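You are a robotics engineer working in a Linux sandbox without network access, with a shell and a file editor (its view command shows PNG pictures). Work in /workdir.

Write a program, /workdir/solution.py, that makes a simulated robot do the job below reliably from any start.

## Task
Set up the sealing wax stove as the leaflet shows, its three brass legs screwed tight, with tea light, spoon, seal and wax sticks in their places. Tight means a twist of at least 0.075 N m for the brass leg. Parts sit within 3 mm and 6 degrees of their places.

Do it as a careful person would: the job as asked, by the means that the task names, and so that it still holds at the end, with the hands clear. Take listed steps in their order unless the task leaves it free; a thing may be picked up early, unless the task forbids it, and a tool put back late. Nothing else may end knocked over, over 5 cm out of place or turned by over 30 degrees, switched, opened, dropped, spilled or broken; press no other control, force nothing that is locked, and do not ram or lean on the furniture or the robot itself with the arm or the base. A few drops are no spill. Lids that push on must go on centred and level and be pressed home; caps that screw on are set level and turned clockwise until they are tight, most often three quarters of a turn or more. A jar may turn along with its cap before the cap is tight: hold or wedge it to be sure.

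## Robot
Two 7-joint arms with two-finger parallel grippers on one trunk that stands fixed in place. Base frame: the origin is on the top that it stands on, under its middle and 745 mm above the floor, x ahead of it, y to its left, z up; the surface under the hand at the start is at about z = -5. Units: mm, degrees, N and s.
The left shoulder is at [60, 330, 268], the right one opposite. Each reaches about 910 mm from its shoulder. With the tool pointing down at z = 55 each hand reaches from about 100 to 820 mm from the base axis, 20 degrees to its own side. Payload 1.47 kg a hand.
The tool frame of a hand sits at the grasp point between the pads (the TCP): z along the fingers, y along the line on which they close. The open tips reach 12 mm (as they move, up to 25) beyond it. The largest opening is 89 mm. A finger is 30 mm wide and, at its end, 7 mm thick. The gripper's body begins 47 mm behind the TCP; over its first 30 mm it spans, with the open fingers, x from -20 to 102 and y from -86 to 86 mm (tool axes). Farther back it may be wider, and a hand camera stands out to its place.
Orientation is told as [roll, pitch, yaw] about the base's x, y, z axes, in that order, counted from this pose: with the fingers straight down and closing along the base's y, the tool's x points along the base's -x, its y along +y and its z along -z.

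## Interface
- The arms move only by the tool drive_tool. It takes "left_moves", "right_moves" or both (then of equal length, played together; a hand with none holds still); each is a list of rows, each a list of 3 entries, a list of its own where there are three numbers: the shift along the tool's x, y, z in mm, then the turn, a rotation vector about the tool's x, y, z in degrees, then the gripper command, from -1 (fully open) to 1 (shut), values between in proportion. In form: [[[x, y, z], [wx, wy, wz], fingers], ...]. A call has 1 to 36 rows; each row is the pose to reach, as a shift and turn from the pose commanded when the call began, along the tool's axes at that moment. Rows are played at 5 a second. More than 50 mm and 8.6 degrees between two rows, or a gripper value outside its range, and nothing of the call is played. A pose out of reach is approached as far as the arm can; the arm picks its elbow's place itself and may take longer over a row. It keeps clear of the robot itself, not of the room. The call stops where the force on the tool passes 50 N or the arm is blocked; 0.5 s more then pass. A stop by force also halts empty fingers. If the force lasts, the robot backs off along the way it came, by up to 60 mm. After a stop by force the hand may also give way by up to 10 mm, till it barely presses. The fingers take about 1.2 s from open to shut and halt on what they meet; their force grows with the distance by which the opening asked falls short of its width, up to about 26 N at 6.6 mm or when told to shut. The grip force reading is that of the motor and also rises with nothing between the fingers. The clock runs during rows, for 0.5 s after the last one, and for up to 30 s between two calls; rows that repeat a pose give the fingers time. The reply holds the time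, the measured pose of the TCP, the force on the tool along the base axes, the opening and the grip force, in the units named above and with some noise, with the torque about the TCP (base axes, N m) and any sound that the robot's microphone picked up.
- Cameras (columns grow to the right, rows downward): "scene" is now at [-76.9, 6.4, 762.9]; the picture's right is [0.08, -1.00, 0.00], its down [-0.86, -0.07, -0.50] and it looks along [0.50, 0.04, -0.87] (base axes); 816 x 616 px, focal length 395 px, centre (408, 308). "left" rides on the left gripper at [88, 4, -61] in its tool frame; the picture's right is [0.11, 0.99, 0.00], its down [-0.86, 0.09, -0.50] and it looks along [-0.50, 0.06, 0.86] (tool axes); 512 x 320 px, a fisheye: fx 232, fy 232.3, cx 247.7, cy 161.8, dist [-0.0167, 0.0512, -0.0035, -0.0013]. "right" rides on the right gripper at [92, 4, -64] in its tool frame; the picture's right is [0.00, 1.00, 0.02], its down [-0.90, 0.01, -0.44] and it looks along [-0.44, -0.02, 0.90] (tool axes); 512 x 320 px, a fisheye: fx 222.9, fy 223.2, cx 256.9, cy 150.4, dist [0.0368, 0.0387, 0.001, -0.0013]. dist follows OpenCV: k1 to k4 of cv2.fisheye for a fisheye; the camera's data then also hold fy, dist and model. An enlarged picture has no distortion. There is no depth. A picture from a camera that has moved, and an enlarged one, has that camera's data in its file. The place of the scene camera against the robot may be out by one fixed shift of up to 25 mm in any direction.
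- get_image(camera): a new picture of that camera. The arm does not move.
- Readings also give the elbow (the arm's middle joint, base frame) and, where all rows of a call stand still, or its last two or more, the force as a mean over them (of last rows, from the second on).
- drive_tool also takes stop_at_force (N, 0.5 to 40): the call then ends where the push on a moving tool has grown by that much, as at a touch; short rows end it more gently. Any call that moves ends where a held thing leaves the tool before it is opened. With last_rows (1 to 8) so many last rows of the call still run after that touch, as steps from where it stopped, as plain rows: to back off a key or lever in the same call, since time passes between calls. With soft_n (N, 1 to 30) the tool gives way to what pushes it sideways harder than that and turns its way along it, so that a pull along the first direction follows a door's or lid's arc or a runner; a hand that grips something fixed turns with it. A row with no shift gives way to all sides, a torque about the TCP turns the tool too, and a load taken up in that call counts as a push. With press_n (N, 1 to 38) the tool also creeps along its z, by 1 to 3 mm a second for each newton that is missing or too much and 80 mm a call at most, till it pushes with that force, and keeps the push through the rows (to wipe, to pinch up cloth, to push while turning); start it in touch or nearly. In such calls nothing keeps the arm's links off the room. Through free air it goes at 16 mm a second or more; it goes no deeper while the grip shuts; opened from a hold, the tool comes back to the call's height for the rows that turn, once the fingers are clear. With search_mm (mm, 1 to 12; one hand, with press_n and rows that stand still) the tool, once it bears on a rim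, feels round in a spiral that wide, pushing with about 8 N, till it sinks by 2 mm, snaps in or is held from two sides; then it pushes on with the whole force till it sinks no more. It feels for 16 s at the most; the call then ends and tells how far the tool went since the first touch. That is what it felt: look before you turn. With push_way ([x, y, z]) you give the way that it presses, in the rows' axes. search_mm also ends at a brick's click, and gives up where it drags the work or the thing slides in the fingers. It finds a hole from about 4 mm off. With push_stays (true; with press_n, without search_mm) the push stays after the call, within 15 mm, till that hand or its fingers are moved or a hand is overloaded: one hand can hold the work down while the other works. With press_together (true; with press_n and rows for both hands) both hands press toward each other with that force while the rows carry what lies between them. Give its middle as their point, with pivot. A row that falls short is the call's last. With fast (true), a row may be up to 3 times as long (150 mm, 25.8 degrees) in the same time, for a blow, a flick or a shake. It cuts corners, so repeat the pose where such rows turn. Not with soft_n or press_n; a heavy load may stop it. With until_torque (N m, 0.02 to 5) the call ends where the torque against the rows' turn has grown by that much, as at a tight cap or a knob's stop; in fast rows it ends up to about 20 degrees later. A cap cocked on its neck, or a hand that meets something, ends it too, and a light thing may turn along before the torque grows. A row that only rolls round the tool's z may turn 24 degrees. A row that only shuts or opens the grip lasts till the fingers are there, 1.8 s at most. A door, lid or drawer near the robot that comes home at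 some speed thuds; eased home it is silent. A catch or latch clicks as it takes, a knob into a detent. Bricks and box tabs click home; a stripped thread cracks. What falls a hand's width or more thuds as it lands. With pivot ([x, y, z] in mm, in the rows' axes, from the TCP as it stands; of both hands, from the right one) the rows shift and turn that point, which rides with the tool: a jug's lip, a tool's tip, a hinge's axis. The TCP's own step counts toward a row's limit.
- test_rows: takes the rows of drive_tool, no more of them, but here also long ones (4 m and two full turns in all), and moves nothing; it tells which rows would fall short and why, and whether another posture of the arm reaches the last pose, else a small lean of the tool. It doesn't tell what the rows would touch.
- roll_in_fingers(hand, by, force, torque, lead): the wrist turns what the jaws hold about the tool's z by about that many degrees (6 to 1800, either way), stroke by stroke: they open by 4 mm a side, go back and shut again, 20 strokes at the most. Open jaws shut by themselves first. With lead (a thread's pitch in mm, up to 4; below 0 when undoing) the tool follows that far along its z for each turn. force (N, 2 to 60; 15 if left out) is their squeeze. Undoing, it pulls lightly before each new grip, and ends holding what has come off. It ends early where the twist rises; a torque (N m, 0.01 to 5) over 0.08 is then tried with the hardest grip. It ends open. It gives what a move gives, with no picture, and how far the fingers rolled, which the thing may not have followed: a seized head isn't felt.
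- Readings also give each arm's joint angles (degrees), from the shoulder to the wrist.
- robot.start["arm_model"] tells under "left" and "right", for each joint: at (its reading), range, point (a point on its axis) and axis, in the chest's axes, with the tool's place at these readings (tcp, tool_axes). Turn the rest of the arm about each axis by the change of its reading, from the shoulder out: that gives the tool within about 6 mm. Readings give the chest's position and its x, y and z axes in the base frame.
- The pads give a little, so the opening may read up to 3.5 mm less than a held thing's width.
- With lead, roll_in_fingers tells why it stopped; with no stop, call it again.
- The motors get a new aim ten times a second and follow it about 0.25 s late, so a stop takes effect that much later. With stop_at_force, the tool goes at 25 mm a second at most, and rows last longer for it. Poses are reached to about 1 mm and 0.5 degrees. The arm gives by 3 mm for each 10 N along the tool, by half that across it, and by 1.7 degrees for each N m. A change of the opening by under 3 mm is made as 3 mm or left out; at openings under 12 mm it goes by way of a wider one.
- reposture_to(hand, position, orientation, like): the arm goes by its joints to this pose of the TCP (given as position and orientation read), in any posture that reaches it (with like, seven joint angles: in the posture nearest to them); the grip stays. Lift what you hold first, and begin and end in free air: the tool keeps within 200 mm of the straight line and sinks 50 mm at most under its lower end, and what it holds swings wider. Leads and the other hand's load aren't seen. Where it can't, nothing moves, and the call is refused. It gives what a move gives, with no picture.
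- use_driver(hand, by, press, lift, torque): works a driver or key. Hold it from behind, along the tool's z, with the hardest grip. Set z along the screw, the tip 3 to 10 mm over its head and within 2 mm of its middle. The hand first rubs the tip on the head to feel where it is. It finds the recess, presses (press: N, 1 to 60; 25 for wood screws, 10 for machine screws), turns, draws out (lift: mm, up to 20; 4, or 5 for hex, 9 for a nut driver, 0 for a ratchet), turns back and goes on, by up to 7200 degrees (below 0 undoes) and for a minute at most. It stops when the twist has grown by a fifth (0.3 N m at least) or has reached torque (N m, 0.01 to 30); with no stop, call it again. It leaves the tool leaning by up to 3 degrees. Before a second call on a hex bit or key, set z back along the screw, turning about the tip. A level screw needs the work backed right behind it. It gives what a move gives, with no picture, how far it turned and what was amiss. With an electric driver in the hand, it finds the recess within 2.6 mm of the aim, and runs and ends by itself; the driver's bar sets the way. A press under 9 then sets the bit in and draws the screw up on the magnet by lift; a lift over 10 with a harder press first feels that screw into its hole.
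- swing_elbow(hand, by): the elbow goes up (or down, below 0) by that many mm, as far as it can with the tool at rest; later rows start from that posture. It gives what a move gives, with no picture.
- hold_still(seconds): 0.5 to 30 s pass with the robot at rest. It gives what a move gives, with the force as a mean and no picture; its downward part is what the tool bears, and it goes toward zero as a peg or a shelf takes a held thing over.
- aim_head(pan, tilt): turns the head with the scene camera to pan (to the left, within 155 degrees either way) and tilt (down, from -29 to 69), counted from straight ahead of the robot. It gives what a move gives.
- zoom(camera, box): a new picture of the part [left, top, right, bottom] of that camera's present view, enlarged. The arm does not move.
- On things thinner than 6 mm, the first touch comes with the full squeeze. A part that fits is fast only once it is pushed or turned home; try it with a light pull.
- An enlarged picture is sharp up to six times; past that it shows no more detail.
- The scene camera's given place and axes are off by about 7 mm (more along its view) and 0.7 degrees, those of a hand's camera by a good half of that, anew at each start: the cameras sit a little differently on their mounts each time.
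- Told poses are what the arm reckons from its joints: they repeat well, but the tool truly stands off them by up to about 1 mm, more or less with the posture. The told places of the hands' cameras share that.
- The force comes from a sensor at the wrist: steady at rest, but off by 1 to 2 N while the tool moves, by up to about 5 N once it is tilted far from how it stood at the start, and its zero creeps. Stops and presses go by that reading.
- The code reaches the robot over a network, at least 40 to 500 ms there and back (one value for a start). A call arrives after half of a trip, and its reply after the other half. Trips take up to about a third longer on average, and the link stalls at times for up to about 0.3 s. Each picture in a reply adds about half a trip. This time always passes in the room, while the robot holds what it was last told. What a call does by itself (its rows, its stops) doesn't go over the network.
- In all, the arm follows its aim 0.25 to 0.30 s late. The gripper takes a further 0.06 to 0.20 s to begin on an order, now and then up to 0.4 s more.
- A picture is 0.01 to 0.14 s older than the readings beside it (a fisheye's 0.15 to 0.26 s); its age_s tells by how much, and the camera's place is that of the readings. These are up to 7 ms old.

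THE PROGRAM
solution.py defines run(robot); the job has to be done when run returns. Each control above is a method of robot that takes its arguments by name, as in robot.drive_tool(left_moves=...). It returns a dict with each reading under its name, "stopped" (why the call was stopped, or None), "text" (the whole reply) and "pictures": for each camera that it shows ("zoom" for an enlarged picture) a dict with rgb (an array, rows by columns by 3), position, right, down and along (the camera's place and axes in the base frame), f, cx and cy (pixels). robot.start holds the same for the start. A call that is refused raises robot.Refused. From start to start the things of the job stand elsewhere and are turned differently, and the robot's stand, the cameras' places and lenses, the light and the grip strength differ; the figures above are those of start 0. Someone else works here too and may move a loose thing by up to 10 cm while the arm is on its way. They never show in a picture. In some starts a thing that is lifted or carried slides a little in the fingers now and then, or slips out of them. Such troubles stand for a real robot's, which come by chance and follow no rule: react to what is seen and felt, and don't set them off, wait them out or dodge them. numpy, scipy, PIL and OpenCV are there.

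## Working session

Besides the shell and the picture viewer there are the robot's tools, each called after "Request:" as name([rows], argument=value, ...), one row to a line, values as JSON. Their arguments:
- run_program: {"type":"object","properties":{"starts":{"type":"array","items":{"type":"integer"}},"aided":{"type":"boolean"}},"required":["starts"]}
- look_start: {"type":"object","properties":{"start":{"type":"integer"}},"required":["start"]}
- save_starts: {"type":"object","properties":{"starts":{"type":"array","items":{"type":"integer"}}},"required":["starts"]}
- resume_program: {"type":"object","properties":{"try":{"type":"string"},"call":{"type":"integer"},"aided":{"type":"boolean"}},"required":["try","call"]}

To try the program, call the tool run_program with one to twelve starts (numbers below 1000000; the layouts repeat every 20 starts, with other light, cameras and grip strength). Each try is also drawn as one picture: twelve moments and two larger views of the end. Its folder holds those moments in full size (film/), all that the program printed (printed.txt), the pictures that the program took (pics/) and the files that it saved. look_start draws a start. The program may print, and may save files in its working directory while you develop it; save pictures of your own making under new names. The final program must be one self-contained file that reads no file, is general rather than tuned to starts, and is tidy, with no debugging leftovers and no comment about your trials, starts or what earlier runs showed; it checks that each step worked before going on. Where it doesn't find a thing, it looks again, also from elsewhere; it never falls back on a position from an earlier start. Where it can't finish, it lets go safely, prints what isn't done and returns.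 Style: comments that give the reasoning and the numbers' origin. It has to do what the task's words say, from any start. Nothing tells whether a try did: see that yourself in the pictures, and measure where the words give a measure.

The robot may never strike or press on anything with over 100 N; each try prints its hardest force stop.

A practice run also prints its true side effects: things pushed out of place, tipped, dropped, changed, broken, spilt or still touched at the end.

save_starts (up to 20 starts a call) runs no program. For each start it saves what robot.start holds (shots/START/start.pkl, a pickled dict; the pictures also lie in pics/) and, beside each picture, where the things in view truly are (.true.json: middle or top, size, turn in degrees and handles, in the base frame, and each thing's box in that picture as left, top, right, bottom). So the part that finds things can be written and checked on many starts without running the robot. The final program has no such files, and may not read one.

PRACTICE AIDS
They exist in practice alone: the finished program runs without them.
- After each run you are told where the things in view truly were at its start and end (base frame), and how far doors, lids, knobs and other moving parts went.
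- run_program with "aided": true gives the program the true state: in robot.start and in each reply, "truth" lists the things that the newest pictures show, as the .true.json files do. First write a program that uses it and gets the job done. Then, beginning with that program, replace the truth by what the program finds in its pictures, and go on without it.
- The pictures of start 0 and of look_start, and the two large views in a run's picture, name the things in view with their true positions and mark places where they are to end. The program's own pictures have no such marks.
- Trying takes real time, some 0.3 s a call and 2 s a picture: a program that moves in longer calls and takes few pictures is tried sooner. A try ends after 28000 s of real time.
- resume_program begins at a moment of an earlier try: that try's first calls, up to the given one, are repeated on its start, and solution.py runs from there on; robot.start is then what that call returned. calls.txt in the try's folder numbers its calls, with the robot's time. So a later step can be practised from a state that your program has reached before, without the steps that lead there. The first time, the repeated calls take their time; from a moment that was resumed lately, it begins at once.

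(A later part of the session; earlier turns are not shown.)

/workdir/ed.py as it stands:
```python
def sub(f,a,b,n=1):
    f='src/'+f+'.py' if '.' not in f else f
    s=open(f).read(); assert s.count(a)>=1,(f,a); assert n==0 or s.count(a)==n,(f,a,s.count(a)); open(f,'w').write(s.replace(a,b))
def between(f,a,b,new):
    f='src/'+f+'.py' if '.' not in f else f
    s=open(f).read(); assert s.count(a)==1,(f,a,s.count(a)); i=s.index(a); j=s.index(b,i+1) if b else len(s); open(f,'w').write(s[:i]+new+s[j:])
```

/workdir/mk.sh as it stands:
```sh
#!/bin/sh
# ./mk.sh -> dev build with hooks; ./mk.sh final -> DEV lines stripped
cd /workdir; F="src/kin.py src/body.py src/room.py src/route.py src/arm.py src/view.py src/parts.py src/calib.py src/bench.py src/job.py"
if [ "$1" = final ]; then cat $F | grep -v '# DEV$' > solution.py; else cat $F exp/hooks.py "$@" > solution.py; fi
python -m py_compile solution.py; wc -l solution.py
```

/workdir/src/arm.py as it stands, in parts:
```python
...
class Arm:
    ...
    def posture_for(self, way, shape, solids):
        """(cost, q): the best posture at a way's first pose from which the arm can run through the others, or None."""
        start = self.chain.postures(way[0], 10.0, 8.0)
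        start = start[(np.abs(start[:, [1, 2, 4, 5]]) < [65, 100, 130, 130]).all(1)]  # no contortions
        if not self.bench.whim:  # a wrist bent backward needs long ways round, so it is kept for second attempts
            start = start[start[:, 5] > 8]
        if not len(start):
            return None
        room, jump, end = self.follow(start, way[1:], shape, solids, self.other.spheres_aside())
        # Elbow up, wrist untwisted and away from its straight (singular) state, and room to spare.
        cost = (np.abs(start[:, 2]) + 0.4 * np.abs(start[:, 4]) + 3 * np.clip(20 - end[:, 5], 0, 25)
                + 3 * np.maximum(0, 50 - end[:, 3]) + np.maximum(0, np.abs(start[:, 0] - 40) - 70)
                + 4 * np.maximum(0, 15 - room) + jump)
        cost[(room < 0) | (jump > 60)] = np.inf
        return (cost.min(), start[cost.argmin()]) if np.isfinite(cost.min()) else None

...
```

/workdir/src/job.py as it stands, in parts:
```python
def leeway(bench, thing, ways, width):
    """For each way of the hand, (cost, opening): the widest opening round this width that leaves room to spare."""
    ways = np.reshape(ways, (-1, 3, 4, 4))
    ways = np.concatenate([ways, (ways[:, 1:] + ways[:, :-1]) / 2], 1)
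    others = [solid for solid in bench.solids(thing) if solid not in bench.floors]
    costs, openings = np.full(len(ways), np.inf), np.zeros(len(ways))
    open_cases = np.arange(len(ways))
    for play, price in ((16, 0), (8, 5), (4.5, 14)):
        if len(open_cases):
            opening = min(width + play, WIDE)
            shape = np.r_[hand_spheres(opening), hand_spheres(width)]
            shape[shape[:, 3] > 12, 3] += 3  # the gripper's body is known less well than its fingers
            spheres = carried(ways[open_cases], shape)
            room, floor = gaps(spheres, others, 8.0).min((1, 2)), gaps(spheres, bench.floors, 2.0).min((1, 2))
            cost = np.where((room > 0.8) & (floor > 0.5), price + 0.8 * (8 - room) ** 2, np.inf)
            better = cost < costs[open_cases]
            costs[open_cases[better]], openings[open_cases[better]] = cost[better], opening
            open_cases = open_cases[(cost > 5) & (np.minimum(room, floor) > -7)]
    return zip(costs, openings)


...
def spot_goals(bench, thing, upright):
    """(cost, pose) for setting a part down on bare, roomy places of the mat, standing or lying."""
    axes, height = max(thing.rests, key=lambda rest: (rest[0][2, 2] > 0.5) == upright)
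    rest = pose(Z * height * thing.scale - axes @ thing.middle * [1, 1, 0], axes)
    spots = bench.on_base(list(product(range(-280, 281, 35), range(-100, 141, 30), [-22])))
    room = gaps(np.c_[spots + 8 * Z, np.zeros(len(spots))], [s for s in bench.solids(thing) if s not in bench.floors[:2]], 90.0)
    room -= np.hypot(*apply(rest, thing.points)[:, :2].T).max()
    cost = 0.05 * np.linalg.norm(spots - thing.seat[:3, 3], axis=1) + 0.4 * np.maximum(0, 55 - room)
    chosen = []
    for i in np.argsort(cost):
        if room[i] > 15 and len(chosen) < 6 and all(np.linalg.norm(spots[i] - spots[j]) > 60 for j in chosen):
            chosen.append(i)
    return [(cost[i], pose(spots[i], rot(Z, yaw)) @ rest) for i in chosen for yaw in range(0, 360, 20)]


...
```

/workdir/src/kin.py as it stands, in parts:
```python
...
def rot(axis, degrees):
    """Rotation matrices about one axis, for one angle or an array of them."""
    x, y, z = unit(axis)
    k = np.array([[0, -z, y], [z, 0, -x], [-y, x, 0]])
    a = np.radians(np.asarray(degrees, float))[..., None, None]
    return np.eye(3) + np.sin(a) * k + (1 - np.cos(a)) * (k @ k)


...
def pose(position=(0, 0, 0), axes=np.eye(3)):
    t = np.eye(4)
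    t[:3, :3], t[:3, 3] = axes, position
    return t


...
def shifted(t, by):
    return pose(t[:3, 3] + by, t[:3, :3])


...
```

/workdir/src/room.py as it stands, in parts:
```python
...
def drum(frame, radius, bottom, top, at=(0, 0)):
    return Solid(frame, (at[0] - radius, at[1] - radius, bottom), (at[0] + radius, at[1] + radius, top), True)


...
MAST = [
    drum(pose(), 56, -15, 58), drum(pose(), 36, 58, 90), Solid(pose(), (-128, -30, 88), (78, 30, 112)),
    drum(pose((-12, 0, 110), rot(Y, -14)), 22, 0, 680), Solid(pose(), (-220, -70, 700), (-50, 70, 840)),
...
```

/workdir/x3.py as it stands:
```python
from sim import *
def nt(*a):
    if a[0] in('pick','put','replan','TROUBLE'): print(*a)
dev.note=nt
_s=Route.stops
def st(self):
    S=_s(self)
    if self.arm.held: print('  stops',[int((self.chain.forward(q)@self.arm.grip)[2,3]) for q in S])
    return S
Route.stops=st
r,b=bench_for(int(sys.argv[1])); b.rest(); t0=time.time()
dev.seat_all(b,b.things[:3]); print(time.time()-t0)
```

View /workdir/pics/m.png

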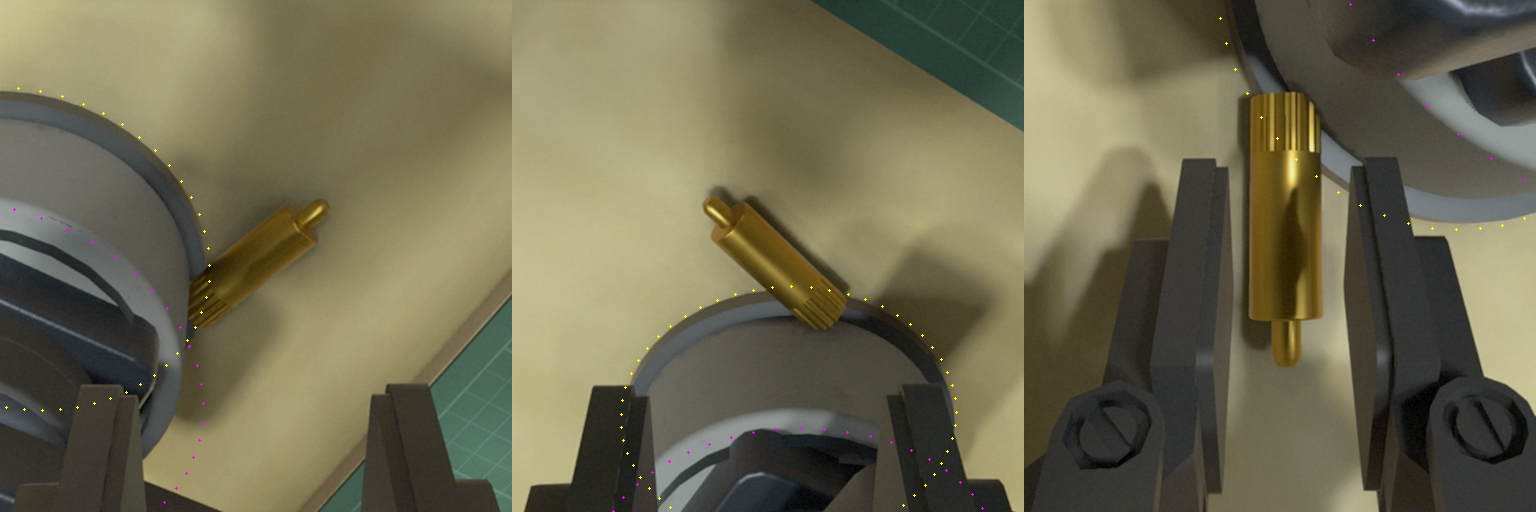

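```bash
cd /workdir && python - <<'E'
from ed import *
sub('room','drum(pose(), 56, -15, 58)','drum(pose(), 51, -15, 58)')
sub('job','''            cost = np.where((room > 0.8) & (floor > 0.5), price + 0.8 * (8 - room) ** 2, np.inf)
''','''            enough = (room > 0.8 - bench.whim / 25) & (floor > 0.5)  # after setbacks, a brush is worth the try
            cost = np.where(enough, price + 0.8 * (8 - room) ** 2, np.inf)
''')
E
(timeout 550 python x3.py 12 2>&1 | cut -c1-200 | head -50 > /tmp/a.txt) & (timeout 550 python x3.py 15 2>&1 | cut -c1-200 | head -50 >/tmp/b.txt); wait; cat /tmp/a.txt; echo; tail -n +17 /tmp/b.txt
```

```text
pick brass leg left [220.87 341.59  36.59] [  0.   -27.74 164.91] open 22.598836186636415 q [  4.29 -24.38  -0.12 159.54  -5.36  72.23  -8.  ]
put brass leg False [291.77 225.5   36.72] [   0.  -28. -140.] open 30.598836186636415 q [  6.87 -13.12   1.36 155.81  24.37  59.27  31.5 ]
  stops [91, 85, 79, 73, 67]
pick brass leg left [278.19 214.1   36.12] [   0.   45. -140.] open 30.598836186636415 q [ 67.31 -23.27   2.97 167.75 -46.53  63.51 142.  ]
put brass leg False [269.31 309.15  41.64] [   0.  -45. -120.] open 30.598836186636415 q [-23.63  -7.24   1.71 154.    27.23  73.45  20.5 ]
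  stops [84, 78, 72, 66, 60]
pick brass leg left [257.68 289.02  50.11] [  0.   0. 135.] open 30.598836186636415 q [ 36.77 -61.8  -25.54 170.6  -23.8   70.35 -12.5 ]
put brass leg True [264.66 131.21  71.52] [ -0.  -0. 164.] open 30.598836186636415 q [ 44.74 -32.87  -0.56 158.13  -0.37  54.74  28.5 ]
  stops [108, 110, 112, 114, 116]
TROUBLE no hand can bring the brass leg to its seat
pick brass leg right [ 167.92 -121.12   36.4 ] [ 0.   44.5  32.29] open 30.598836186636415 q [  25.58    7.84   23.67  133.58    9.46   82.2  -167.  ]
put brass leg False [308.93 220.39  49.43] [ -0. -45. 180.] open 30.598836186636415 q [50.72 60.22  2.57 51.31 32.3  97.93 48.5 ]
  stops [84, 148, 142, 136, 60]
pick brass leg left [285.69 220.39  50.11] [0. 0. 0.] open 30.598836186636415 q [  25.28  -41.31    0.65  164.56    0.52   56.74 -154.5 ]
put brass leg True [234.28  80.63  71.52] [  -0.   -0. -136.] open 30.598836186636415 q [ 53.88 -28.25   1.15 155.     0.69  53.25  98.5 ]
  stops [108, 110, 112, 114, 116]
TROUBLE no hand can bring the brass leg to its seat
TROUBLE no hand can bring the brass leg to its seat
pick brass leg right [65.82 46.84 26.35] [-16.81 -26.52 -99.37] open 22.598836186636415 q [ 77.52  15.85   0.12 118.69  16.12  73.38  -7.5 ]
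put brass leg False [373.74  90.93  40.54] [  0.  62. -85.] open 30.598836186636415 q [  36.66   17.54    1.87  133.74  105.1    49.32 -148.5 ]
  stops [77, 108, 104, 99, 60]
pick brass leg right [371.48 116.69  50.11] [   0.    0. -100.] open 30.598836186636415 q [ 55.41  18.35  -0.34 106.06   0.14  55.59 -25.  ]
put brass leg True [293.27  79.6   71.52] [  0.  -0. 149.] open 30.598836186636415 q [ 58.28   4.73   2.11 122.85  -0.22  52.42  91.5 ]
  stops [108, 110, 112, 114, 116]
36.77554154396057

  stops [89, 118, 112, 105, 64]
pick brass leg left [426.42 197.69  32.14] [   0.  -14. -140.] open 30.39852353856433 q [ 10.38   1.6    2.9  134.45  13.91  53.25  44.  ]
put brass leg False [198.46  67.77  34.55] [  0.  76. 160.] open 30.39852353856433 q [-155.77   54.54  -77.62  172.98  -52.6    25.38  155.5 ]
TROUBLE no clear way for the left arm
put brass leg False [341.1  196.15  32.14] [   0.  -14. -160.] open 29.89852353856433 q [ 16.75  -8.13   3.53 150.31  12.56  49.28  31.  ]
  stops [91, 84, 78, 71, 64]
pick brass leg left [344.44 197.36  32.98] [ 0. 45. 20.] open 30.39852353856433 q [   9.29   17.06   -1.47  120.99   19.75   83.91 -162.  ]
put brass leg False [207.93  39.86  38.09] [  0. -45.  60.] open 30.39852353856433 q [ 77.51  13.2    3.8  129.24 -27.71  77.37 -22.5 ]
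  stops [80, 110, 104, 98, 57]
pick brass leg right [219.6   60.07  46.71] [  0.   0. 135.] open 30.39852353856433 q [ 72.3   -3.06  -4.54 134.26  -0.31  48.79 113.  ]
put brass leg True [286.48  55.5   67.83] [  0.     0.   134.79] open 30.39852353856433 q [ 43.9    0.81  15.69 128.3   -0.27  50.92 105.  ]
  stops [105, 107, 109, 111, 113]
51.85276126861572
```

```bash
cd /workdir && python - <<'E'
from ed import *
sub('room','drum(pose(), 51, -15, 58)','drum(pose(), 49, -15, 58)')
sub('arm','''        if not self.bench.whim:  # a wrist bent backward needs long ways round, so it is kept for second attempts
            start = start[start[:, 5] > 8]
''','''        if not self.bench.whim:  # a shoulder or wrist turned backward needs long ways round: only in later attempts
            start = start[(start[:, 0] > -80) & (start[:, 5] > 8)]
''')
sub('job','''    return [(cost[i], pose(spots[i], rot(Z, yaw)) @ rest) for i in chosen for yaw in range(0, 360, 20)]
''','''    # One that lies is stood up most easily if its top points away from the robot.
    turned = [pose(axes=axes) @ rest for axes in rot(Z, np.arange(0, 360, 20))]
    return [(cost[i] - 10 * at[0, 2], shifted(at, spots[i])) for i in chosen for at in turned]
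''')
E
./mk.sh; (timeout 3000 python sim.py drops "range(200)" > /tmp/drops.txt 2>&1 &)
```

```text
2023 solution.py
```

Request:
run_program(starts=[121,133,139,124,132,127,128,135,136,123,126,130], aided=true)

```text
start 121: the program ran to its end; ended at 1755 s after 754 calls; force stops 0; side effects: none; picture: runs/019_start121/film.png
truly, at the start (base frame, mm): red wax stick middle [249.0, -211.0, 39.0], turned 6.0 degrees; blue wax stick middle [247.0, -252.0, 39.0], turned 87.0 degrees; tea light middle [297.0, 175.0, 9.0], turned 55.0 degrees; wooden stove ring middle [466.0, 296.0, 6.0], turned -58.0 degrees; melting spoon middle [367.0, -174.0, 14.0], turned 116.0 degrees; seal stamp middle [207.0, 6.0, 38.0], turned 130.0 degrees; brass leg middle [253.0, 344.0, 2.0], turned 88.0 degrees; brass leg middle [231.0, 110.0, 8.0], turned -150.0 degrees; brass leg middle [170.0, 241.0, -3.0], turned 179.0 degrees; marble stove base middle [317.0, 11.0, 41.0], turned -93.0 degrees; green project board middle [335.0, 10.0, 2.0], turned -93.0 degrees; leaflet middle [609.0, -5.0, 123.0], turned -94.0 degrees
truly, at the end (base frame, mm): red wax stick middle [347.0, -43.0, 45.0], turned 87.0 degrees; blue wax stick middle [346.0, -74.0, 45.0], turned -3.0 degrees; tea light middle [319.0, 56.0, 23.0], turned 33.0 degrees; wooden stove ring middle [319.0, 55.0, 68.0], turned 147.0 degrees; melting spoon middle [317.0, 19.0, 73.0], turned -93.0 degrees; seal stamp middle [288.0, -59.0, 52.0], turned 50.0 degrees; brass leg middle [290.0, 41.0, 47.0], turned 45.0 degrees; brass leg middle [321.0, 88.0, 47.0], turned 41.0 degrees; brass leg middle [346.0, 38.0, 47.0], turned 149.0 degrees
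Setback: the brass leg slipped.
Setback: the stove ring slipped.
The stove is set up.

start 133: the program ran to its end; ended at 1463 s after 654 calls; force stops 0; side effects: none; picture: runs/019_start133/film.png
truly, at the start (base frame, mm): red wax stick middle [237.0, -300.0, 43.0], turned 79.0 degrees; blue wax stick middle [216.0, -331.0, 43.0], turned 179.0 degrees; tea light middle [385.0, 23.0, 11.0], turned 99.0 degrees; wooden stove ring middle [300.0, 278.0, 7.0], turned 72.0 degrees; melting spoon middle [301.0, -222.0, 16.0], turned 13.0 degrees; seal stamp middle [165.0, -239.0, 42.0], turned 36.0 degrees; brass leg middle [237.0, 297.0, -1.0], turned -149.0 degrees; brass leg middle [218.0, -69.0, 11.0], turned 150.0 degrees; brass leg middle [250.0, 74.0, 11.0], turned -125.0 degrees; marble stove base middle [296.0, -57.0, 46.0], turned -90.0 degrees; leaflet middle [585.0, -54.0, 124.0], turned -90.0 degrees; green project board middle [316.0, -56.0, 4.0], turned -90.0 degrees
truly, at the end (base frame, mm): red wax stick middle [332.0, -113.0, 50.0], turned 91.0 degrees; blue wax stick middle [332.0, -146.0, 50.0], turned 90.0 degrees; tea light middle [296.0, -9.0, 26.0], turned 83.0 degrees; wooden stove ring middle [296.0, -9.0, 75.0], turned -90.0 degrees; melting spoon middle [296.0, -48.0, 80.0], turned -90.0 degrees; seal stamp middle [268.0, -135.0, 57.0], turned 21.0 degrees; brass leg middle [326.0, -26.0, 52.0], turned -78.0 degrees; brass leg middle [265.0, -27.0, 52.0], turned 158.0 degrees; brass leg middle [295.0, 26.0, 52.0], turned -85.0 degrees; leaflet middle [585.0, -54.0, 124.0], turned -90.0 degrees; marble stove base middle [296.0, -57.0, 46.0], turned -90.0 degrees; green project board middle [316.0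, -56.0, 4.0], turned -90.0 degrees
The stove is set up.

start 139: the program ran to its end; ended at 1556 s after 757 calls; force stops 0; side effects: none; picture: runs/019_start139/film.png
truly, at the start (base frame, mm): red wax stick middle [207.0, -303.0, 42.0], turned -89.0 degrees; blue wax stick middle [209.0, -262.0, 42.0], turned 88.0 degrees; tea light middle [386.0, 56.0, 12.0], turned 152.0 degrees; wooden stove ring middle [297.0, 225.0, 10.0], turned 131.0 degrees; melting spoon middle [358.0, -148.0, 17.0], turned -94.0 degrees; seal stamp middle [174.0, -14.0, 41.0], turned 126.0 degrees; brass leg middle [202.0, 298.0, 1.0], turned 103.0 degrees; brass leg middle [193.0, 103.0, 12.0], turned 51.0 degrees; brass leg middle [192.0, 190.0, 12.0], turned 3.0 degrees; marble stove base middle [273.0, -40.0, 44.0], turned -92.0 degrees; leaflet middle [564.0, 24.0, 126.0], turned -93.0 degrees; green project board middle [292.0, -40.0, 6.0], turned -92.0 degrees
truly, at the end (base frame, mm): red wax stick middle [304.0, -92.0, 48.0], turned -91.0 degrees; blue wax stick middle [304.0, -124.0, 48.0], turned -2.0 degrees; tea light middle [275.0, 5.0, 26.0], turned 107.0 degrees; wooden stove ring middle [275.0, 5.0, 72.0], turned -92.0 degrees; melting spoon middle [274.0, -31.0, 76.0], turned -92.0 degrees; seal stamp middle [244.0, -111.0, 55.0], turned 138.0 degrees; brass leg middle [246.0, -10.0, 50.0], turned -69.0 degrees; brass leg middle [276.0, 38.0, 50.0], turned 159.0 degrees; brass leg middle [302.0, -12.0, 50.0], turned -30.0 degrees; leaflet middle [564.0, 24.0, 126.0], turned -93.0 degrees; marble stove base middle [273.0, -39.0, 44.0], turned -92.0 degrees; green project board middle [292.0, -40.0, 6.0], turned -92.0 degrees
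Setback: the brass leg is no longer where it was.
Setback: the stove ring slipped.
The stove is set up.

start 124: the program ran to its end; ended at 3013 s after 1573 calls; force stops 0; side effects: none; picture: runs/019_start124/film.png
truly, at the start (base frame, mm): red wax stick middle [255.0, -284.0, 47.0], turned 179.0 degrees; blue wax stick middle [234.0, -327.0, 47.0], turned 23.0 degrees; tea light middle [473.0, -100.0, 17.0], turned 164.0 degrees; wooden stove ring middle [369.0, 279.0, 10.0], turned -60.0 degrees; melting spoon middle [378.0, -245.0, 22.0], turned 98.0 degrees; seal stamp middle [212.0, -60.0, 46.0], turned 72.0 degrees; brass leg middle [261.0, 228.0, 17.0], turned -18.0 degrees; brass leg middle [140.0, -96.0, 6.0], turned 7.0 degrees; brass leg middle [199.0, 10.0, 17.0], turned -27.0 degrees; marble stove base middle [306.0, -57.0, 49.0], turned -89.0 degrees; leaflet middle [595.0, -51.0, 131.0], turned -89.0 degrees; green project board middle [325.0, -57.0, 11.0], turned -89.0 degrees
truly, at the end (base frame, mm): red wax stick middle [341.0, -106.0, 53.0], turned -179.0 degrees; blue wax stick middle [342.0, -138.0, 53.0], turned -179.0 degrees; tea light middle [305.0, -10.0, 31.0], turned -17.0 degrees; wooden stove ring middle [305.0, -10.0, 77.0], turned 32.0 degrees; melting spoon middle [306.0, -47.0, 81.0], turned -89.0 degrees; seal stamp middle [281.0, -128.0, 60.0], turned -79.0 degrees; brass leg middle [303.0, 22.0, 55.0], turned 46.0 degrees; brass leg middle [277.0, -27.0, 55.0], turned -178.0 degrees; brass leg middle [333.0, -26.0, 55.0], turned -173.0 degrees; leaflet middle [595.0, -51.0, 131.0], turned -89.0 degrees; marble stove base middle [305.0, -55.0, 49.0], turned -88.0 degrees; green project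 board middle [325.0, -57.0, 11.0], turned -89.0 degrees
Setback: the brass leg slipped.
Setback: the red wax stick is no longer where it was.
Setback: the blue wax stick slipped.
The stove is set up.

start 132: the program ran to its end; ended at 1096 s after 466 calls; force stops 0; side effects: none; picture: runs/019_start132/film.png
truly, at the start (base frame, mm): red wax stick middle [200.0, -226.0, 45.0], turned 89.0 degrees; blue wax stick middle [201.0, -184.0, 45.0], turned 89.0 degrees; tea light middle [424.0, 164.0, 13.0], turned 39.0 degrees; wooden stove ring middle [363.0, 303.0, 11.0], turned 127.0 degrees; melting spoon middle [387.0, 27.0, 13.0], turned -123.0 degrees; seal stamp middle [138.0, 196.0, 44.0], turned -40.0 degrees; brass leg middle [214.0, 344.0, 13.0], turned -106.0 degrees; brass leg middle [57.0, 41.0, 1.0], turned 163.0 degrees; brass leg middle [153.0, -130.0, 13.0], turned 122.0 degrees; leaflet middle [554.0, 45.0, 127.0], turned -92.0 degrees; marble stove base middle [264.0, 51.0, 47.0], turned -91.0 degrees; green project board middle [283.0, 50.0, 7.0], turned -91.0 degrees
truly, at the end (base frame, mm): red wax stick middle [200.0, -226.0, 45.0], turned 89.0 degrees; blue wax stick middle [201.0, -184.0, 45.0], turned 89.0 degrees; tea light middle [424.0, 164.0, 13.0], turned 39.0 degrees; wooden stove ring middle [376.0, 242.0, 11.0], turned 124.0 degrees; melting spoon middle [387.0, 27.0, 13.0], turned -123.0 degrees; seal stamp middle [138.0, 196.0, 44.0], turned -40.0 degrees; brass leg middle [293.0, 80.0, 53.0], turned -101.0 degrees; brass leg middle [57.0, 41.0, 1.0], turned 163.0 degrees; brass leg middle [265.0, 132.0, 53.0], turned 18.0 degrees; leaflet middle [554.0, 45.0, 127.0], turned -92.0 degrees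; marble stove base middle [263.0, 51.0, 47.0], turned -91.0 degrees
Setback: the right hand's way down is blocked.
Setback: the right hand's way down is blocked.
Setback: the fingers met something beside the brass leg.
Setback: the right hand's way down is blocked.
Setback: no clear way for the left arm.
Setback: no clear way for the left arm.
Setback: the right hand's way down is blocked.
Giving up: the brass leg cannot be seated.
Not in place: brass leg, tea light, stove ring, spoon, seal, red wax stick, blue wax stick.

start 127: the program ran to its end; ended at 1818 s after 841 calls; force stops 0; side effects: none; picture: runs/019_start127/film.png
truly, at the start (base frame, mm): red wax stick middle [299.0, -245.0, 48.0], turned -95.0 degrees; blue wax stick middle [277.0, -286.0, 48.0], turned 22.0 degrees; tea light middle [486.0, -41.0, 18.0], turned -152.0 degrees; wooden stove ring middle [440.0, 243.0, 15.0], turned -53.0 degrees; melting spoon middle [452.0, -220.0, 17.0], turned 174.0 degrees; seal stamp middle [272.0, -198.0, 47.0], turned 166.0 degrees; brass leg middle [306.0, 204.0, 18.0], turned -113.0 degrees; brass leg middle [181.0, 174.0, 6.0], turned -3.0 degrees; brass leg middle [243.0, -4.0, 18.0], turned 7.0 degrees; leaflet middle [645.0, -11.0, 132.0], turned -89.0 degrees; marble stove base middle [348.0, -13.0, 51.0], turned -88.0 degrees; green project board middle [367.0, -12.0, 11.0], turned -88.0 degrees
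truly, at the end (base frame, mm): red wax stick middle [384.0, -64.0, 55.0], turned 2.0 degrees; blue wax stick middle [385.0, -96.0, 55.0], turned -88.0 degrees; tea light middle [347.0, 33.0, 32.0], turned 58.0 degrees; wooden stove ring middle [347.0, 33.0, 79.0], turned 32.0 degrees; melting spoon middle [349.0, -5.0, 83.0], turned -89.0 degrees; seal stamp middle [325.0, -88.0, 62.0], turned 138.0 degrees; brass leg middle [376.0, 18.0, 57.0], turned 43.0 degrees; brass leg middle [318.0, 15.0, 57.0], turned -31.0 degrees; brass leg middle [345.0, 66.0, 57.0], turned 66.0 degrees; marble stove base middle [348.0, -12.0, 51.0], turned -88.0 degrees; green project board middle [367.0, -12.0, 11.0], turned -88.0 degrees
Setback: the spoon slipped.
Setback: the seal slipped.
The stove is set up.

start 128: the program ran to its end; ended at 3934 s after 1715 calls; force stops 0; side effects: none; picture: runs/019_start128/film.png
truly, at the start (base frame, mm): red wax stick middle [189.0, -228.0, 42.0], turned -3.0 degrees; blue wax stick middle [201.0, -293.0, 42.0], turned 91.0 degrees; tea light middle [426.0, 57.0, 11.0], turned -3.0 degrees; wooden stove ring middle [313.0, 339.0, 4.0], turned 92.0 degrees; melting spoon middle [387.0, -196.0, 11.0], turned -106.0 degrees; seal stamp middle [83.0, -27.0, 4.0], turned 90.0 degrees; brass leg middle [158.0, 240.0, 11.0], turned -179.0 degrees; brass leg middle [196.0, 13.0, 11.0], turned 160.0 degrees; brass leg middle [155.0, -124.0, 11.0], turned -98.0 degrees; leaflet middle [566.0, -18.0, 125.0], turned -90.0 degrees; marble stove base middle [271.0, 0.0, 44.0], turned -91.0 degrees; green project board middle [290.0, 0.0, 5.0], turned -91.0 degrees
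truly, at the end (base frame, mm): red wax stick middle [189.0, -228.0, 42.0], turned -3.0 degrees; blue wax stick middle [201.0, -293.0, 42.0], turned 91.0 degrees; tea light middle [272.0, 46.0, 26.0], turned -133.0 degrees; wooden stove ring middle [272.0, 46.0, 72.0], turned -91.0 degrees; melting spoon middle [271.0, 10.0, 76.0], turned -91.0 degrees; seal stamp middle [176.0, -131.0, 41.0], turned 102.0 degrees; brass leg middle [272.0, 79.0, 50.0], turned 54.0 degrees; brass leg middle [300.0, 29.0, 50.0], turned 155.0 degrees; brass leg middle [242.0, 30.0, 50.0], turned -32.0 degrees; leaflet middle [566.0, -18.0, 125.0], turned -90.0 degrees
Setback: the brass leg slipped.
Setback: the brass leg is no longer where it was.
Setback: the stove ring is nowhere to be seen.
Setback: the stove ring is nowhere to be seen.
Setback: the stove ring is nowhere to be seen.
Setback: the stove ring is nowhere to be seen.
Setback: the right hand's way down is blocked.
Setback: the right hand's way down is blocked.
Setback: the left hand's way down is blocked.
Setback: the left hand's way down is blocked.
Setback: the right hand's way down is blocked.
Setback: the right hand's way down is blocked.
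Setback: the seal slipped.
CRASH
Not in place: seal, red wax stick, blue wax stick.

start 135: the program did not end by itself; ended at 68 s after 43 calls; force stops 0; side effects: none; picture: runs/019_start135/film.png
truly, at the start (base frame, mm): red wax stick middle [256.0, -249.0, 41.0], turned -2.0 degrees; blue wax stick middle [257.0, -207.0, 41.0], turned 82.0 degrees; tea light middle [405.0, 68.0, 10.0], turned -43.0 degrees; wooden stove ring middle [351.0, 324.0, 7.0], turned -76.0 degrees; melting spoon middle [430.0, -51.0, 9.0], turned -106.0 degrees; seal stamp middle [268.0, 166.0, 40.0], turned 57.0 degrees; brass leg middle [218.0, 335.0, 10.0], turned -26.0 degrees; brass leg middle [155.0, 245.0, -2.0], turned 23.0 degrees; brass leg middle [238.0, 38.0, 10.0], turned 89.0 degrees; marble stove base middle [315.0, 26.0, 43.0], turned -90.0 degrees; green project board middle [335.0, 25.0, 3.0], turned -90.0 degrees; leaflet middle [612.0, 11.0, 124.0], turned -90.0 degrees
truly, at the end (base frame, mm): red wax stick middle [256.0, -249.0, 41.0], turned -2.0 degrees; blue wax stick middle [257.0, -207.0, 41.0], turned 82.0 degrees; tea light middle [405.0, 68.0, 10.0], turned -43.0 degrees; wooden stove ring middle [351.0, 324.0, 7.0], turned -76.0 degrees; melting spoon middle [430.0, -51.0, 9.0], turned -106.0 degrees; seal stamp middle [268.0, 166.0, 40.0], turned 57.0 degrees; brass leg middle [218.0, 335.0, 10.0], turned -26.0 degrees; brass leg middle [155.0, 245.0, -2.0], turned 23.0 degrees; brass leg middle [238.0, 38.0, 10.0], turned 89.0 degrees; marble stove base middle [315.0, 26.0, 43.0], turned -90.0 degrees

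start 136: the program ran to its end; ended at 1906 s after 790 calls; force stops 0; side effects: none; picture: runs/019_start136/film.png
truly, at the start (base frame, mm): red wax stick middle [225.0, -414.0, 49.0], turned -4.0 degrees; blue wax stick middle [207.0, -374.0, 49.0], turned 168.0 degrees; tea light middle [392.0, 65.0, 18.0], turned -29.0 degrees; wooden stove ring middle [479.0, 106.0, 15.0], turned -21.0 degrees; melting spoon middle [311.0, -368.0, 17.0], turned -172.0 degrees; seal stamp middle [193.0, -441.0, 48.0], turned 73.0 degrees; brass leg middle [239.0, 93.0, 18.0], turned -31.0 degrees; brass leg middle [160.0, -110.0, 11.0], turned 179.0 degrees; brass leg middle [141.0, -269.0, 11.0], turned 178.0 degrees; leaflet middle [600.0, -173.0, 131.0], turned -96.0 degrees; marble stove base middle [312.0, -142.0, 52.0], turned -96.0 degrees; green project board middle [332.0, -145.0, 11.0], turned -96.0 degrees
truly, at the end (base frame, mm): red wax stick middle [341.0, -201.0, 56.0], turned -5.0 degrees; blue wax stick middle [338.0, -234.0, 56.0], turned 84.0 degrees; tea light middle [317.0, -96.0, 33.0], turned 7.0 degrees; wooden stove ring middle [317.0, -96.0, 81.0], turned 24.0 degrees; melting spoon middle [312.0, -134.0, 85.0], turned -96.0 degrees; seal stamp middle [277.0, -215.0, 63.0], turned 71.0 degrees; brass leg middle [320.0, -62.0, 58.0], turned -153.0 degrees; brass leg middle [285.0, -110.0, 58.0], turned 73.0 degrees; brass leg middle [344.0, -116.0, 58.0], turned -172.0 degrees; leaflet middle [600.0, -173.0, 131.0], turned -96.0 degrees; marble stove base middle [312.0, -142.0, 52.0], turned -96.0 degrees; green project board middle [332.0, -145.0, 11.0], turned -96.0 degrees
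Setback: the brass leg slipped.
Setback: the stove ring slipped.
The stove is set up.

start 123: the program ran to its end; ended at 1686 s after 745 calls; force stops 0; side effects: none; picture: runs/019_start123/film.png
truly, at the start (base frame, mm): red wax stick middle [261.0, -280.0, 42.0], turned -5.0 degrees; blue wax stick middle [256.0, -238.0, 42.0], turned -78.0 degrees; tea light middle [390.0, -3.0, 12.0], turned -141.0 degrees; wooden stove ring middle [325.0, 293.0, 9.0], turned 168.0 degrees; melting spoon middle [404.0, -189.0, 17.0], turned 160.0 degrees; seal stamp middle [178.0, -9.0, 41.0], turned -75.0 degrees; brass leg middle [228.0, 280.0, 12.0], turned 48.0 degrees; brass leg middle [92.0, 93.0, 0.0], turned 167.0 degrees; brass leg middle [182.0, 88.0, 12.0], turned -88.0 degrees; leaflet middle [571.0, 50.0, 126.0], turned -85.0 degrees; marble stove base middle [288.0, -6.0, 45.0], turned -84.0 degrees; green project board middle [307.0, -4.0, 6.0], turned -84.0 degrees
truly, at the end (base frame, mm): red wax stick middle [328.0, -53.0, 49.0], turned 7.0 degrees; blue wax stick middle [330.0, -85.0, 49.0], turned 6.0 degrees; tea light middle [284.0, 41.0, 26.0], turned -59.0 degrees; wooden stove ring middle [284.0, 41.0, 72.0], turned 36.0 degrees; melting spoon middle [287.0, 3.0, 77.0], turned -84.0 degrees; seal stamp middle [270.0, -80.0, 55.0], turned -127.0 degrees; brass leg middle [280.0, 73.0, 51.0], turned -170.0 degrees; brass leg middle [313.0, 27.0, 51.0], turned 111.0 degrees; brass leg middle [257.0, 21.0, 51.0], turned -102.0 degrees; leaflet middle [571.0, 50.0, 126.0], turned -85.0 degrees
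The stove is set up.

start 126: the program ran to its end; ended at 1920 s after 912 calls; force stops 0; side effects: none; picture: runs/019_start126/film.png
truly, at the start (base frame, mm): red wax stick middle [266.0, -327.0, 42.0], turned -2.0 degrees; blue wax stick middle [275.0, -351.0, 42.0], turned 98.0 degrees; tea light middle [441.0, -79.0, 10.0], turned 53.0 degrees; wooden stove ring middle [396.0, 205.0, 7.0], turned -109.0 degrees; melting spoon middle [383.0, -265.0, 15.0], turned 26.0 degrees; seal stamp middle [221.0, -288.0, 41.0], turned -76.0 degrees; brass leg middle [234.0, 159.0, 10.0], turned 139.0 degrees; brass leg middle [226.0, -153.0, 10.0], turned 127.0 degrees; brass leg middle [163.0, -17.0, -2.0], turned -91.0 degrees; leaflet middle [618.0, -49.0, 123.0], turned -84.0 degrees; marble stove base middle [330.0, -77.0, 44.0], turned -84.0 degrees; green project board middle [350.0, -75.0, 3.0], turned -84.0 degrees
truly, at the end (base frame, mm): red wax stick middle [370.0, -127.0, 49.0], turned -80.0 degrees; blue wax stick middle [374.0, -160.0, 49.0], turned 6.0 degrees; tea light middle [325.0, -28.0, 25.0], turned 164.0 degrees; wooden stove ring middle [325.0, -29.0, 73.0], turned 155.0 degrees; melting spoon middle [329.0, -68.0, 78.0], turned -85.0 degrees; seal stamp middle [309.0, -154.0, 56.0], turned -23.0 degrees; brass leg middle [321.0, 6.0, 51.0], turned -86.0 degrees; brass leg middle [356.0, -43.0, 51.0], turned -144.0 degrees; brass leg middle [297.0, -49.0, 51.0], turned 136.0 degrees; marble stove base middle [329.0, -76.0, 44.0], turned -84.0 degrees; green project board middle [350.0, -75.0, 3.0], turned -84.0 degrees; leaflet middle [618.0, -49.0, 123.0], turned -84.0 degrees
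Setback: the fingers missed the brass leg.
Setback: the seal does not go into its seat.
The stove is set up.

start 130: the program ran to its end; ended at 1540 s after 745 calls; force stops 0; side effects: none; picture: runs/019_start130/film.png
truly, at the start (base frame, mm): red wax stick middle [278.0, -197.0, 48.0], turned -74.0 degrees; blue wax stick middle [274.0, -156.0, 48.0], turned 98.0 degrees; tea light middle [441.0, 91.0, 18.0], turned -141.0 degrees; wooden stove ring middle [308.0, 387.0, 15.0], turned 174.0 degrees; melting spoon middle [433.0, -26.0, 17.0], turned -75.0 degrees; seal stamp middle [171.0, -157.0, 36.0], turned -7.0 degrees; brass leg middle [251.0, 316.0, 17.0], turned 161.0 degrees; brass leg middle [246.0, 206.0, 17.0], turned 15.0 degrees; brass leg middle [209.0, 86.0, 17.0], turned -95.0 degrees; marble stove base middle [310.0, 81.0, 51.0], turned -85.0 degrees; green project board middle [329.0, 82.0, 11.0], turned -85.0 degrees; leaflet middle [599.0, 98.0, 131.0], turned -86.0 degrees
truly, at the end (base frame, mm): red wax stick middle [349.0, 32.0, 55.0], turned -174.0 degrees; blue wax stick middle [352.0, 0.0, 55.0], turned 5.0 degrees; tea light middle [305.0, 128.0, 32.0], turned 61.0 degrees; wooden stove ring middle [305.0, 128.0, 79.0], turned -84.0 degrees; melting spoon middle [309.0, 90.0, 84.0], turned -85.0 degrees; seal stamp middle [290.0, 6.0, 62.0], turned -15.0 degrees; brass leg middle [301.0, 161.0, 57.0], turned 0.0 degrees; brass leg middle [335.0, 114.0, 57.0], turned 41.0 degrees; brass leg middle [277.0, 109.0, 57.0], turned -79.0 degrees; leaflet middle [599.0, 98.0, 131.0], turned -86.0 degrees; marble stove base middle [309.0, 82.0, 51.0], turned -84.0 degrees; green project board middle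 [329.0, 83.0, 11.0], turned -85.0 degrees
Setback: the brass leg is no longer where it was.
The stove is set up.
```

```bash
cd /workdir; ls runs/019_start135; tail -5 runs/019_start135/printed.txt | cut -c1-300; tail -8 runs/019_start135/log.txt | cut -c1-250; tail -5 runs/019_start135/calls.txt | cut -c1-250; wc -l /tmp/drops.txt; grep -c '!' /tmp/drops.txt; grep GAVE /tmp/drops.txt | cut -c1-200 | head
```

```text
calls.txt
film
film.png
log.txt
pics
printed.txt
solution.py
    23 repos r 38.4 [306.9, 104.9, 142.2] [-0.1, 0.1, -30.1] F [0.1, 0.5, -0.1] [-0.07, 0.02, 0.0] w 88.8 0.0 q7 -88.6 dq 3  
    26 repos r 42.2 [301.9, -37.0, 142.1] [-0.2, -0.2, -0.1] F [-0.3, -0.1, 0.1] [0.01, -0.05, 0.01] w 88.8 0.1 q7 -129.4 dq 5  
    29 repos r 46.8 [322.9, -25.3, 169.6] [0.0, 0.0, -120.0] F [0.2, 0.2, -0.4] [-0.04, 0.03, 0.0] w 88.8 0.0 q7 -11.3 dq 3  
    30 repos r 50.0 [343.5, -16.5, 198.6] [-0.2, 0.0, 120.2] F [0.3, 0.3, -0.5] [-0.03, 0.05, 0.0] w 88.8 0.1 q7 106.9 dq 8  
    33 drive r 56.7 [337.2, 35.7, 142.0] [0.1, -0.1, -150.2] F [-0.1, 0.0, 0.2] [0.0, -0.02, 0.02] w 88.8 0.1 q7 23.7   
#35 calib [315.09  26.24  26.18] 0.95
    36 repos r 65.0 [434.6, -146.4, 240.5] [1.1, 0.3, -177.4] F [-0.3, 0.2, -0.1] [-0.02, -0.05, 0.0] w 88.8 0.1 q7 23.9 dq 0  
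    37 repos r 66.3 [410.0, -331.1, 325.8] [-0.2, 0.0, 156.1] F [0.0, -0.2, -0.3] [0.02, 0.0, -0.01] w 88.8 0.1 q7 23.6 dq 0  
39 66.7 s zoom
40 66.9 s zoom
41 67.1 s zoom
42 67.3 s zoom
43 67.5 s zoom
206 /tmp/drops.txt
36
41 8s room99 [-69. 793. -25.] !no hand can look there !no hand can look there !no hand can look there !no hand can look there !no hand can look there !no hand can look there !no hand can look there GA
43 4s room99 [ 192. 1574.  -25.] !no hand can look there !no hand can look there !no hand can look there !no hand can look there !no hand can look there !no hand can look there !no hand can look there
45 3s room99 [  53. 1749.  -25.] !no hand can look there !no hand can look there !no hand can look there !no hand can look there !no hand can look there !no hand can look there !no hand can look there
46 3s room99 [  99. 1994. -116.] !no hand can look there !no hand can look there !no hand can look there !no hand can look there !no hand can look there !no hand can look there !no hand can look there
48 7s room99 [ -46. 2395. -117.] !replan !no hand can look there !no hand can look there !no hand can look there !no hand can look there !no hand can look there !no hand can look there !no hand can lo
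56 25s room99 [-324. 1249.  -26.] !no hand can look there !no hand can look there !no hand can look there !no hand can look there !no hand can look there !no hand can look there !no hand can look ther
61 4s room99 [ -93. 2323. -114.] !no hand can look there !no hand can look there !no hand can look there !no hand can look there !no hand can look there !no hand can look there !no hand can look there
63 8s room99 [ 303. 1970. -117.] !no hand can look there !no hand can look there !no hand can look there !no hand can look there !no hand can look there !no hand can look there !no hand can look there
65 5s room99 [  32. 2680. -120.] !no hand can look there !no hand can look there !no hand can look there !no hand can look there !no hand can look there !no hand can look there !no hand can look there
66 7s room99 [ 111. 2123. -116.] !no hand can look there !no hand can look there !no hand can look there !no hand can look there !no hand can look there !no hand can look there !no hand can look there
```

```bash
cd /workdir && grep -n -E "^#[0-9]+ (pick|put|TROUBLE|GIVING|CRASH|REFUSED|replan)" runs/019_start132/log.txt | cut -c1-200 | tail -n 22; grep -B7 -m1 "way down is blocked" runs/019_start132/log.txt | cut -c1-260
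```

```text
118:#130 put brass leg True [264.96 130.94  71.66] [ -0.    -0.   163.83] open 30.44 q [ 46.   -32.85  -1.82 158.04  -1.2   54.8   29.  ]
169:#184 pick brass leg left [221.36 341.62  37.53] [  0.   -29.09 164.67] open 22.44 q [  7.17 -22.72  -2.73 158.29  -6.36  73.22  -7.  ]
181:#196 put brass leg False [292.01 224.12  37.3 ] [   0.  -28. -140.] open 30.44 q [  8.5  -13.21  -0.06 155.74  24.12  59.24  32.  ]
202:#218 pick brass leg left [284.94 218.85  37.39] [  0.   -27.63  39.66] open 30.44 q [ 53.74 -38.32  -2.7  171.96 -37.49  53.51 -64.  ]
214:#230 put brass leg False [270.49 307.79  34.19] [ 0. 62. 60.] open 30.44 q [ -29.87   10.43    2.96  144.27   28.69   83.58 -166.  ]
240:#261 pick brass leg left [258.52 288.22  50.52] [  -0.02    0.33 -166.56] open 30.44 q [ 36.64 -61.79 -25.06 170.68 -23.62  70.08  46.  ]
251:#272 put brass leg True [293.1   79.81  71.66] [  -0.      0.   -136.17] open 30.44 q [ 47.41 -19.84  -0.37 148.41  -0.16  51.43  91.  ]
293:#317 pick brass leg right [66.72 48.43 26.8 ] [-17.09 -28.27 -98.59] open 22.44 q [ 77.73  17.85  -0.17 116.08  15.77  75.86  -7.5 ]
302:#325 TROUBLE the right hand's way down is blocked
317:#343 pick brass leg right [66.33 47.79 26.73] [-16.89 -27.04 -99.25] open 22.44 q [ 75.6   16.47   2.1  117.85  15.53  74.04  -7.  ]
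326:#351 TROUBLE the right hand's way down is blocked
338:#366 pick brass leg right [66.95 48.69 26.88] [-17.19 -28.94 -98.26] open 22.44 q [ 79.76  18.61  -2.37 115.12  16.2   76.93  -8.  ]
359:#387 TROUBLE the fingers met something beside the brass leg
369:#400 pick brass leg right [66.15 47.37 26.91] [-16.85 -26.78 -99.24] open 22.44 q [ 75.3   16.14   2.45 118.23  15.46  73.72  -7.  ]
380:#410 TROUBLE the right hand's way down is blocked
392:#425 pick brass leg left [60.19 50.58 25.87] [  -0.    -27.67 -107.37] open 18.94 q [139.8  -39.47 -38.77 167.48 124.79 -25.78  41.5 ]
394:#426 TROUBLE no clear way for the left arm
405:#440 pick brass leg left [60.45 51.18 25.68] [   0.    -29.46 -106.  ] open 18.94 q [134.86 -39.61 -33.82 169.5  124.97 -23.1   43.5 ]
409:#443 TROUBLE no clear way for the left arm
419:#456 pick brass leg right [66.47 47.7  27.15] [-16.79 -26.37 -99.6 ] open 22.44 q [ 80.26  15.75  -2.88 118.62  16.88  73.58  -8.  ]
428:#464 TROUBLE the right hand's way down is blocked
431:#466 GIVING UP the brass leg cannot be seated
    319 repos l 753.4 [410.3, 328.7, 325.2] [-0.1, 0.1, -90.6] F [0.9, -0.3, 0.2] [0.04, 0.14, 0.0] w 30.4 0.1 q7 89.3 dq 1  
    320 drive r 754.8 [411.3, -329.7, 325.0] [0.0, -0.2, 125.1] F [0.3, 0.4, 0.0] [-0.04, 0.04, -0.01] w 22.4 0.1 q7 54.3   
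    321 repos r 757.1 [390.7, -147.2, 257.6] [1.2, -11.3, 170.0] F [0.3, 0.7, 0.6] [-0.09, 0.01, 0.01] w 22.4 0.0 q7 33.4 dq 2  
    322 drive r 760.8 [270.2, 1.7, 183.1] [-4.7, -21.7, -144.9] F [-0.2, 0.9, 0.1] [-0.11, -0.06, 0.06] w 22.4 0.1 q7 13.8   
    323 drive r 765.2 [85.4, 63.1, 103.0] [-17.0, -28.3, -98.7] F [0.5, 0.2, 0.1] [0.0, 0.04, -0.01] w 22.4 0.1 q7 -0.1   
    324 drive r 768.5 [71.7, 48.5, 47.9] [-17.0, -28.3, -98.7] F [0.3, 0.6, 0.2] [-0.04, 0.01, 0.02] w 22.4 0.1 q7 0.2  ["right hand out of reach, approached as far as the arm can: row 8 (row 8: the arm would meet the robot's body; "] 
    325 drive r 770.2 [86.5, 63.0, 102.9] [-17.0, -28.3, -98.7] F [0.4, 0.6, -0.3] [-0.07, 0.04, 0.0] w 22.4 0.1 q7 -0.1   
#325 TROUBLE the right hand's way down is blocked
```

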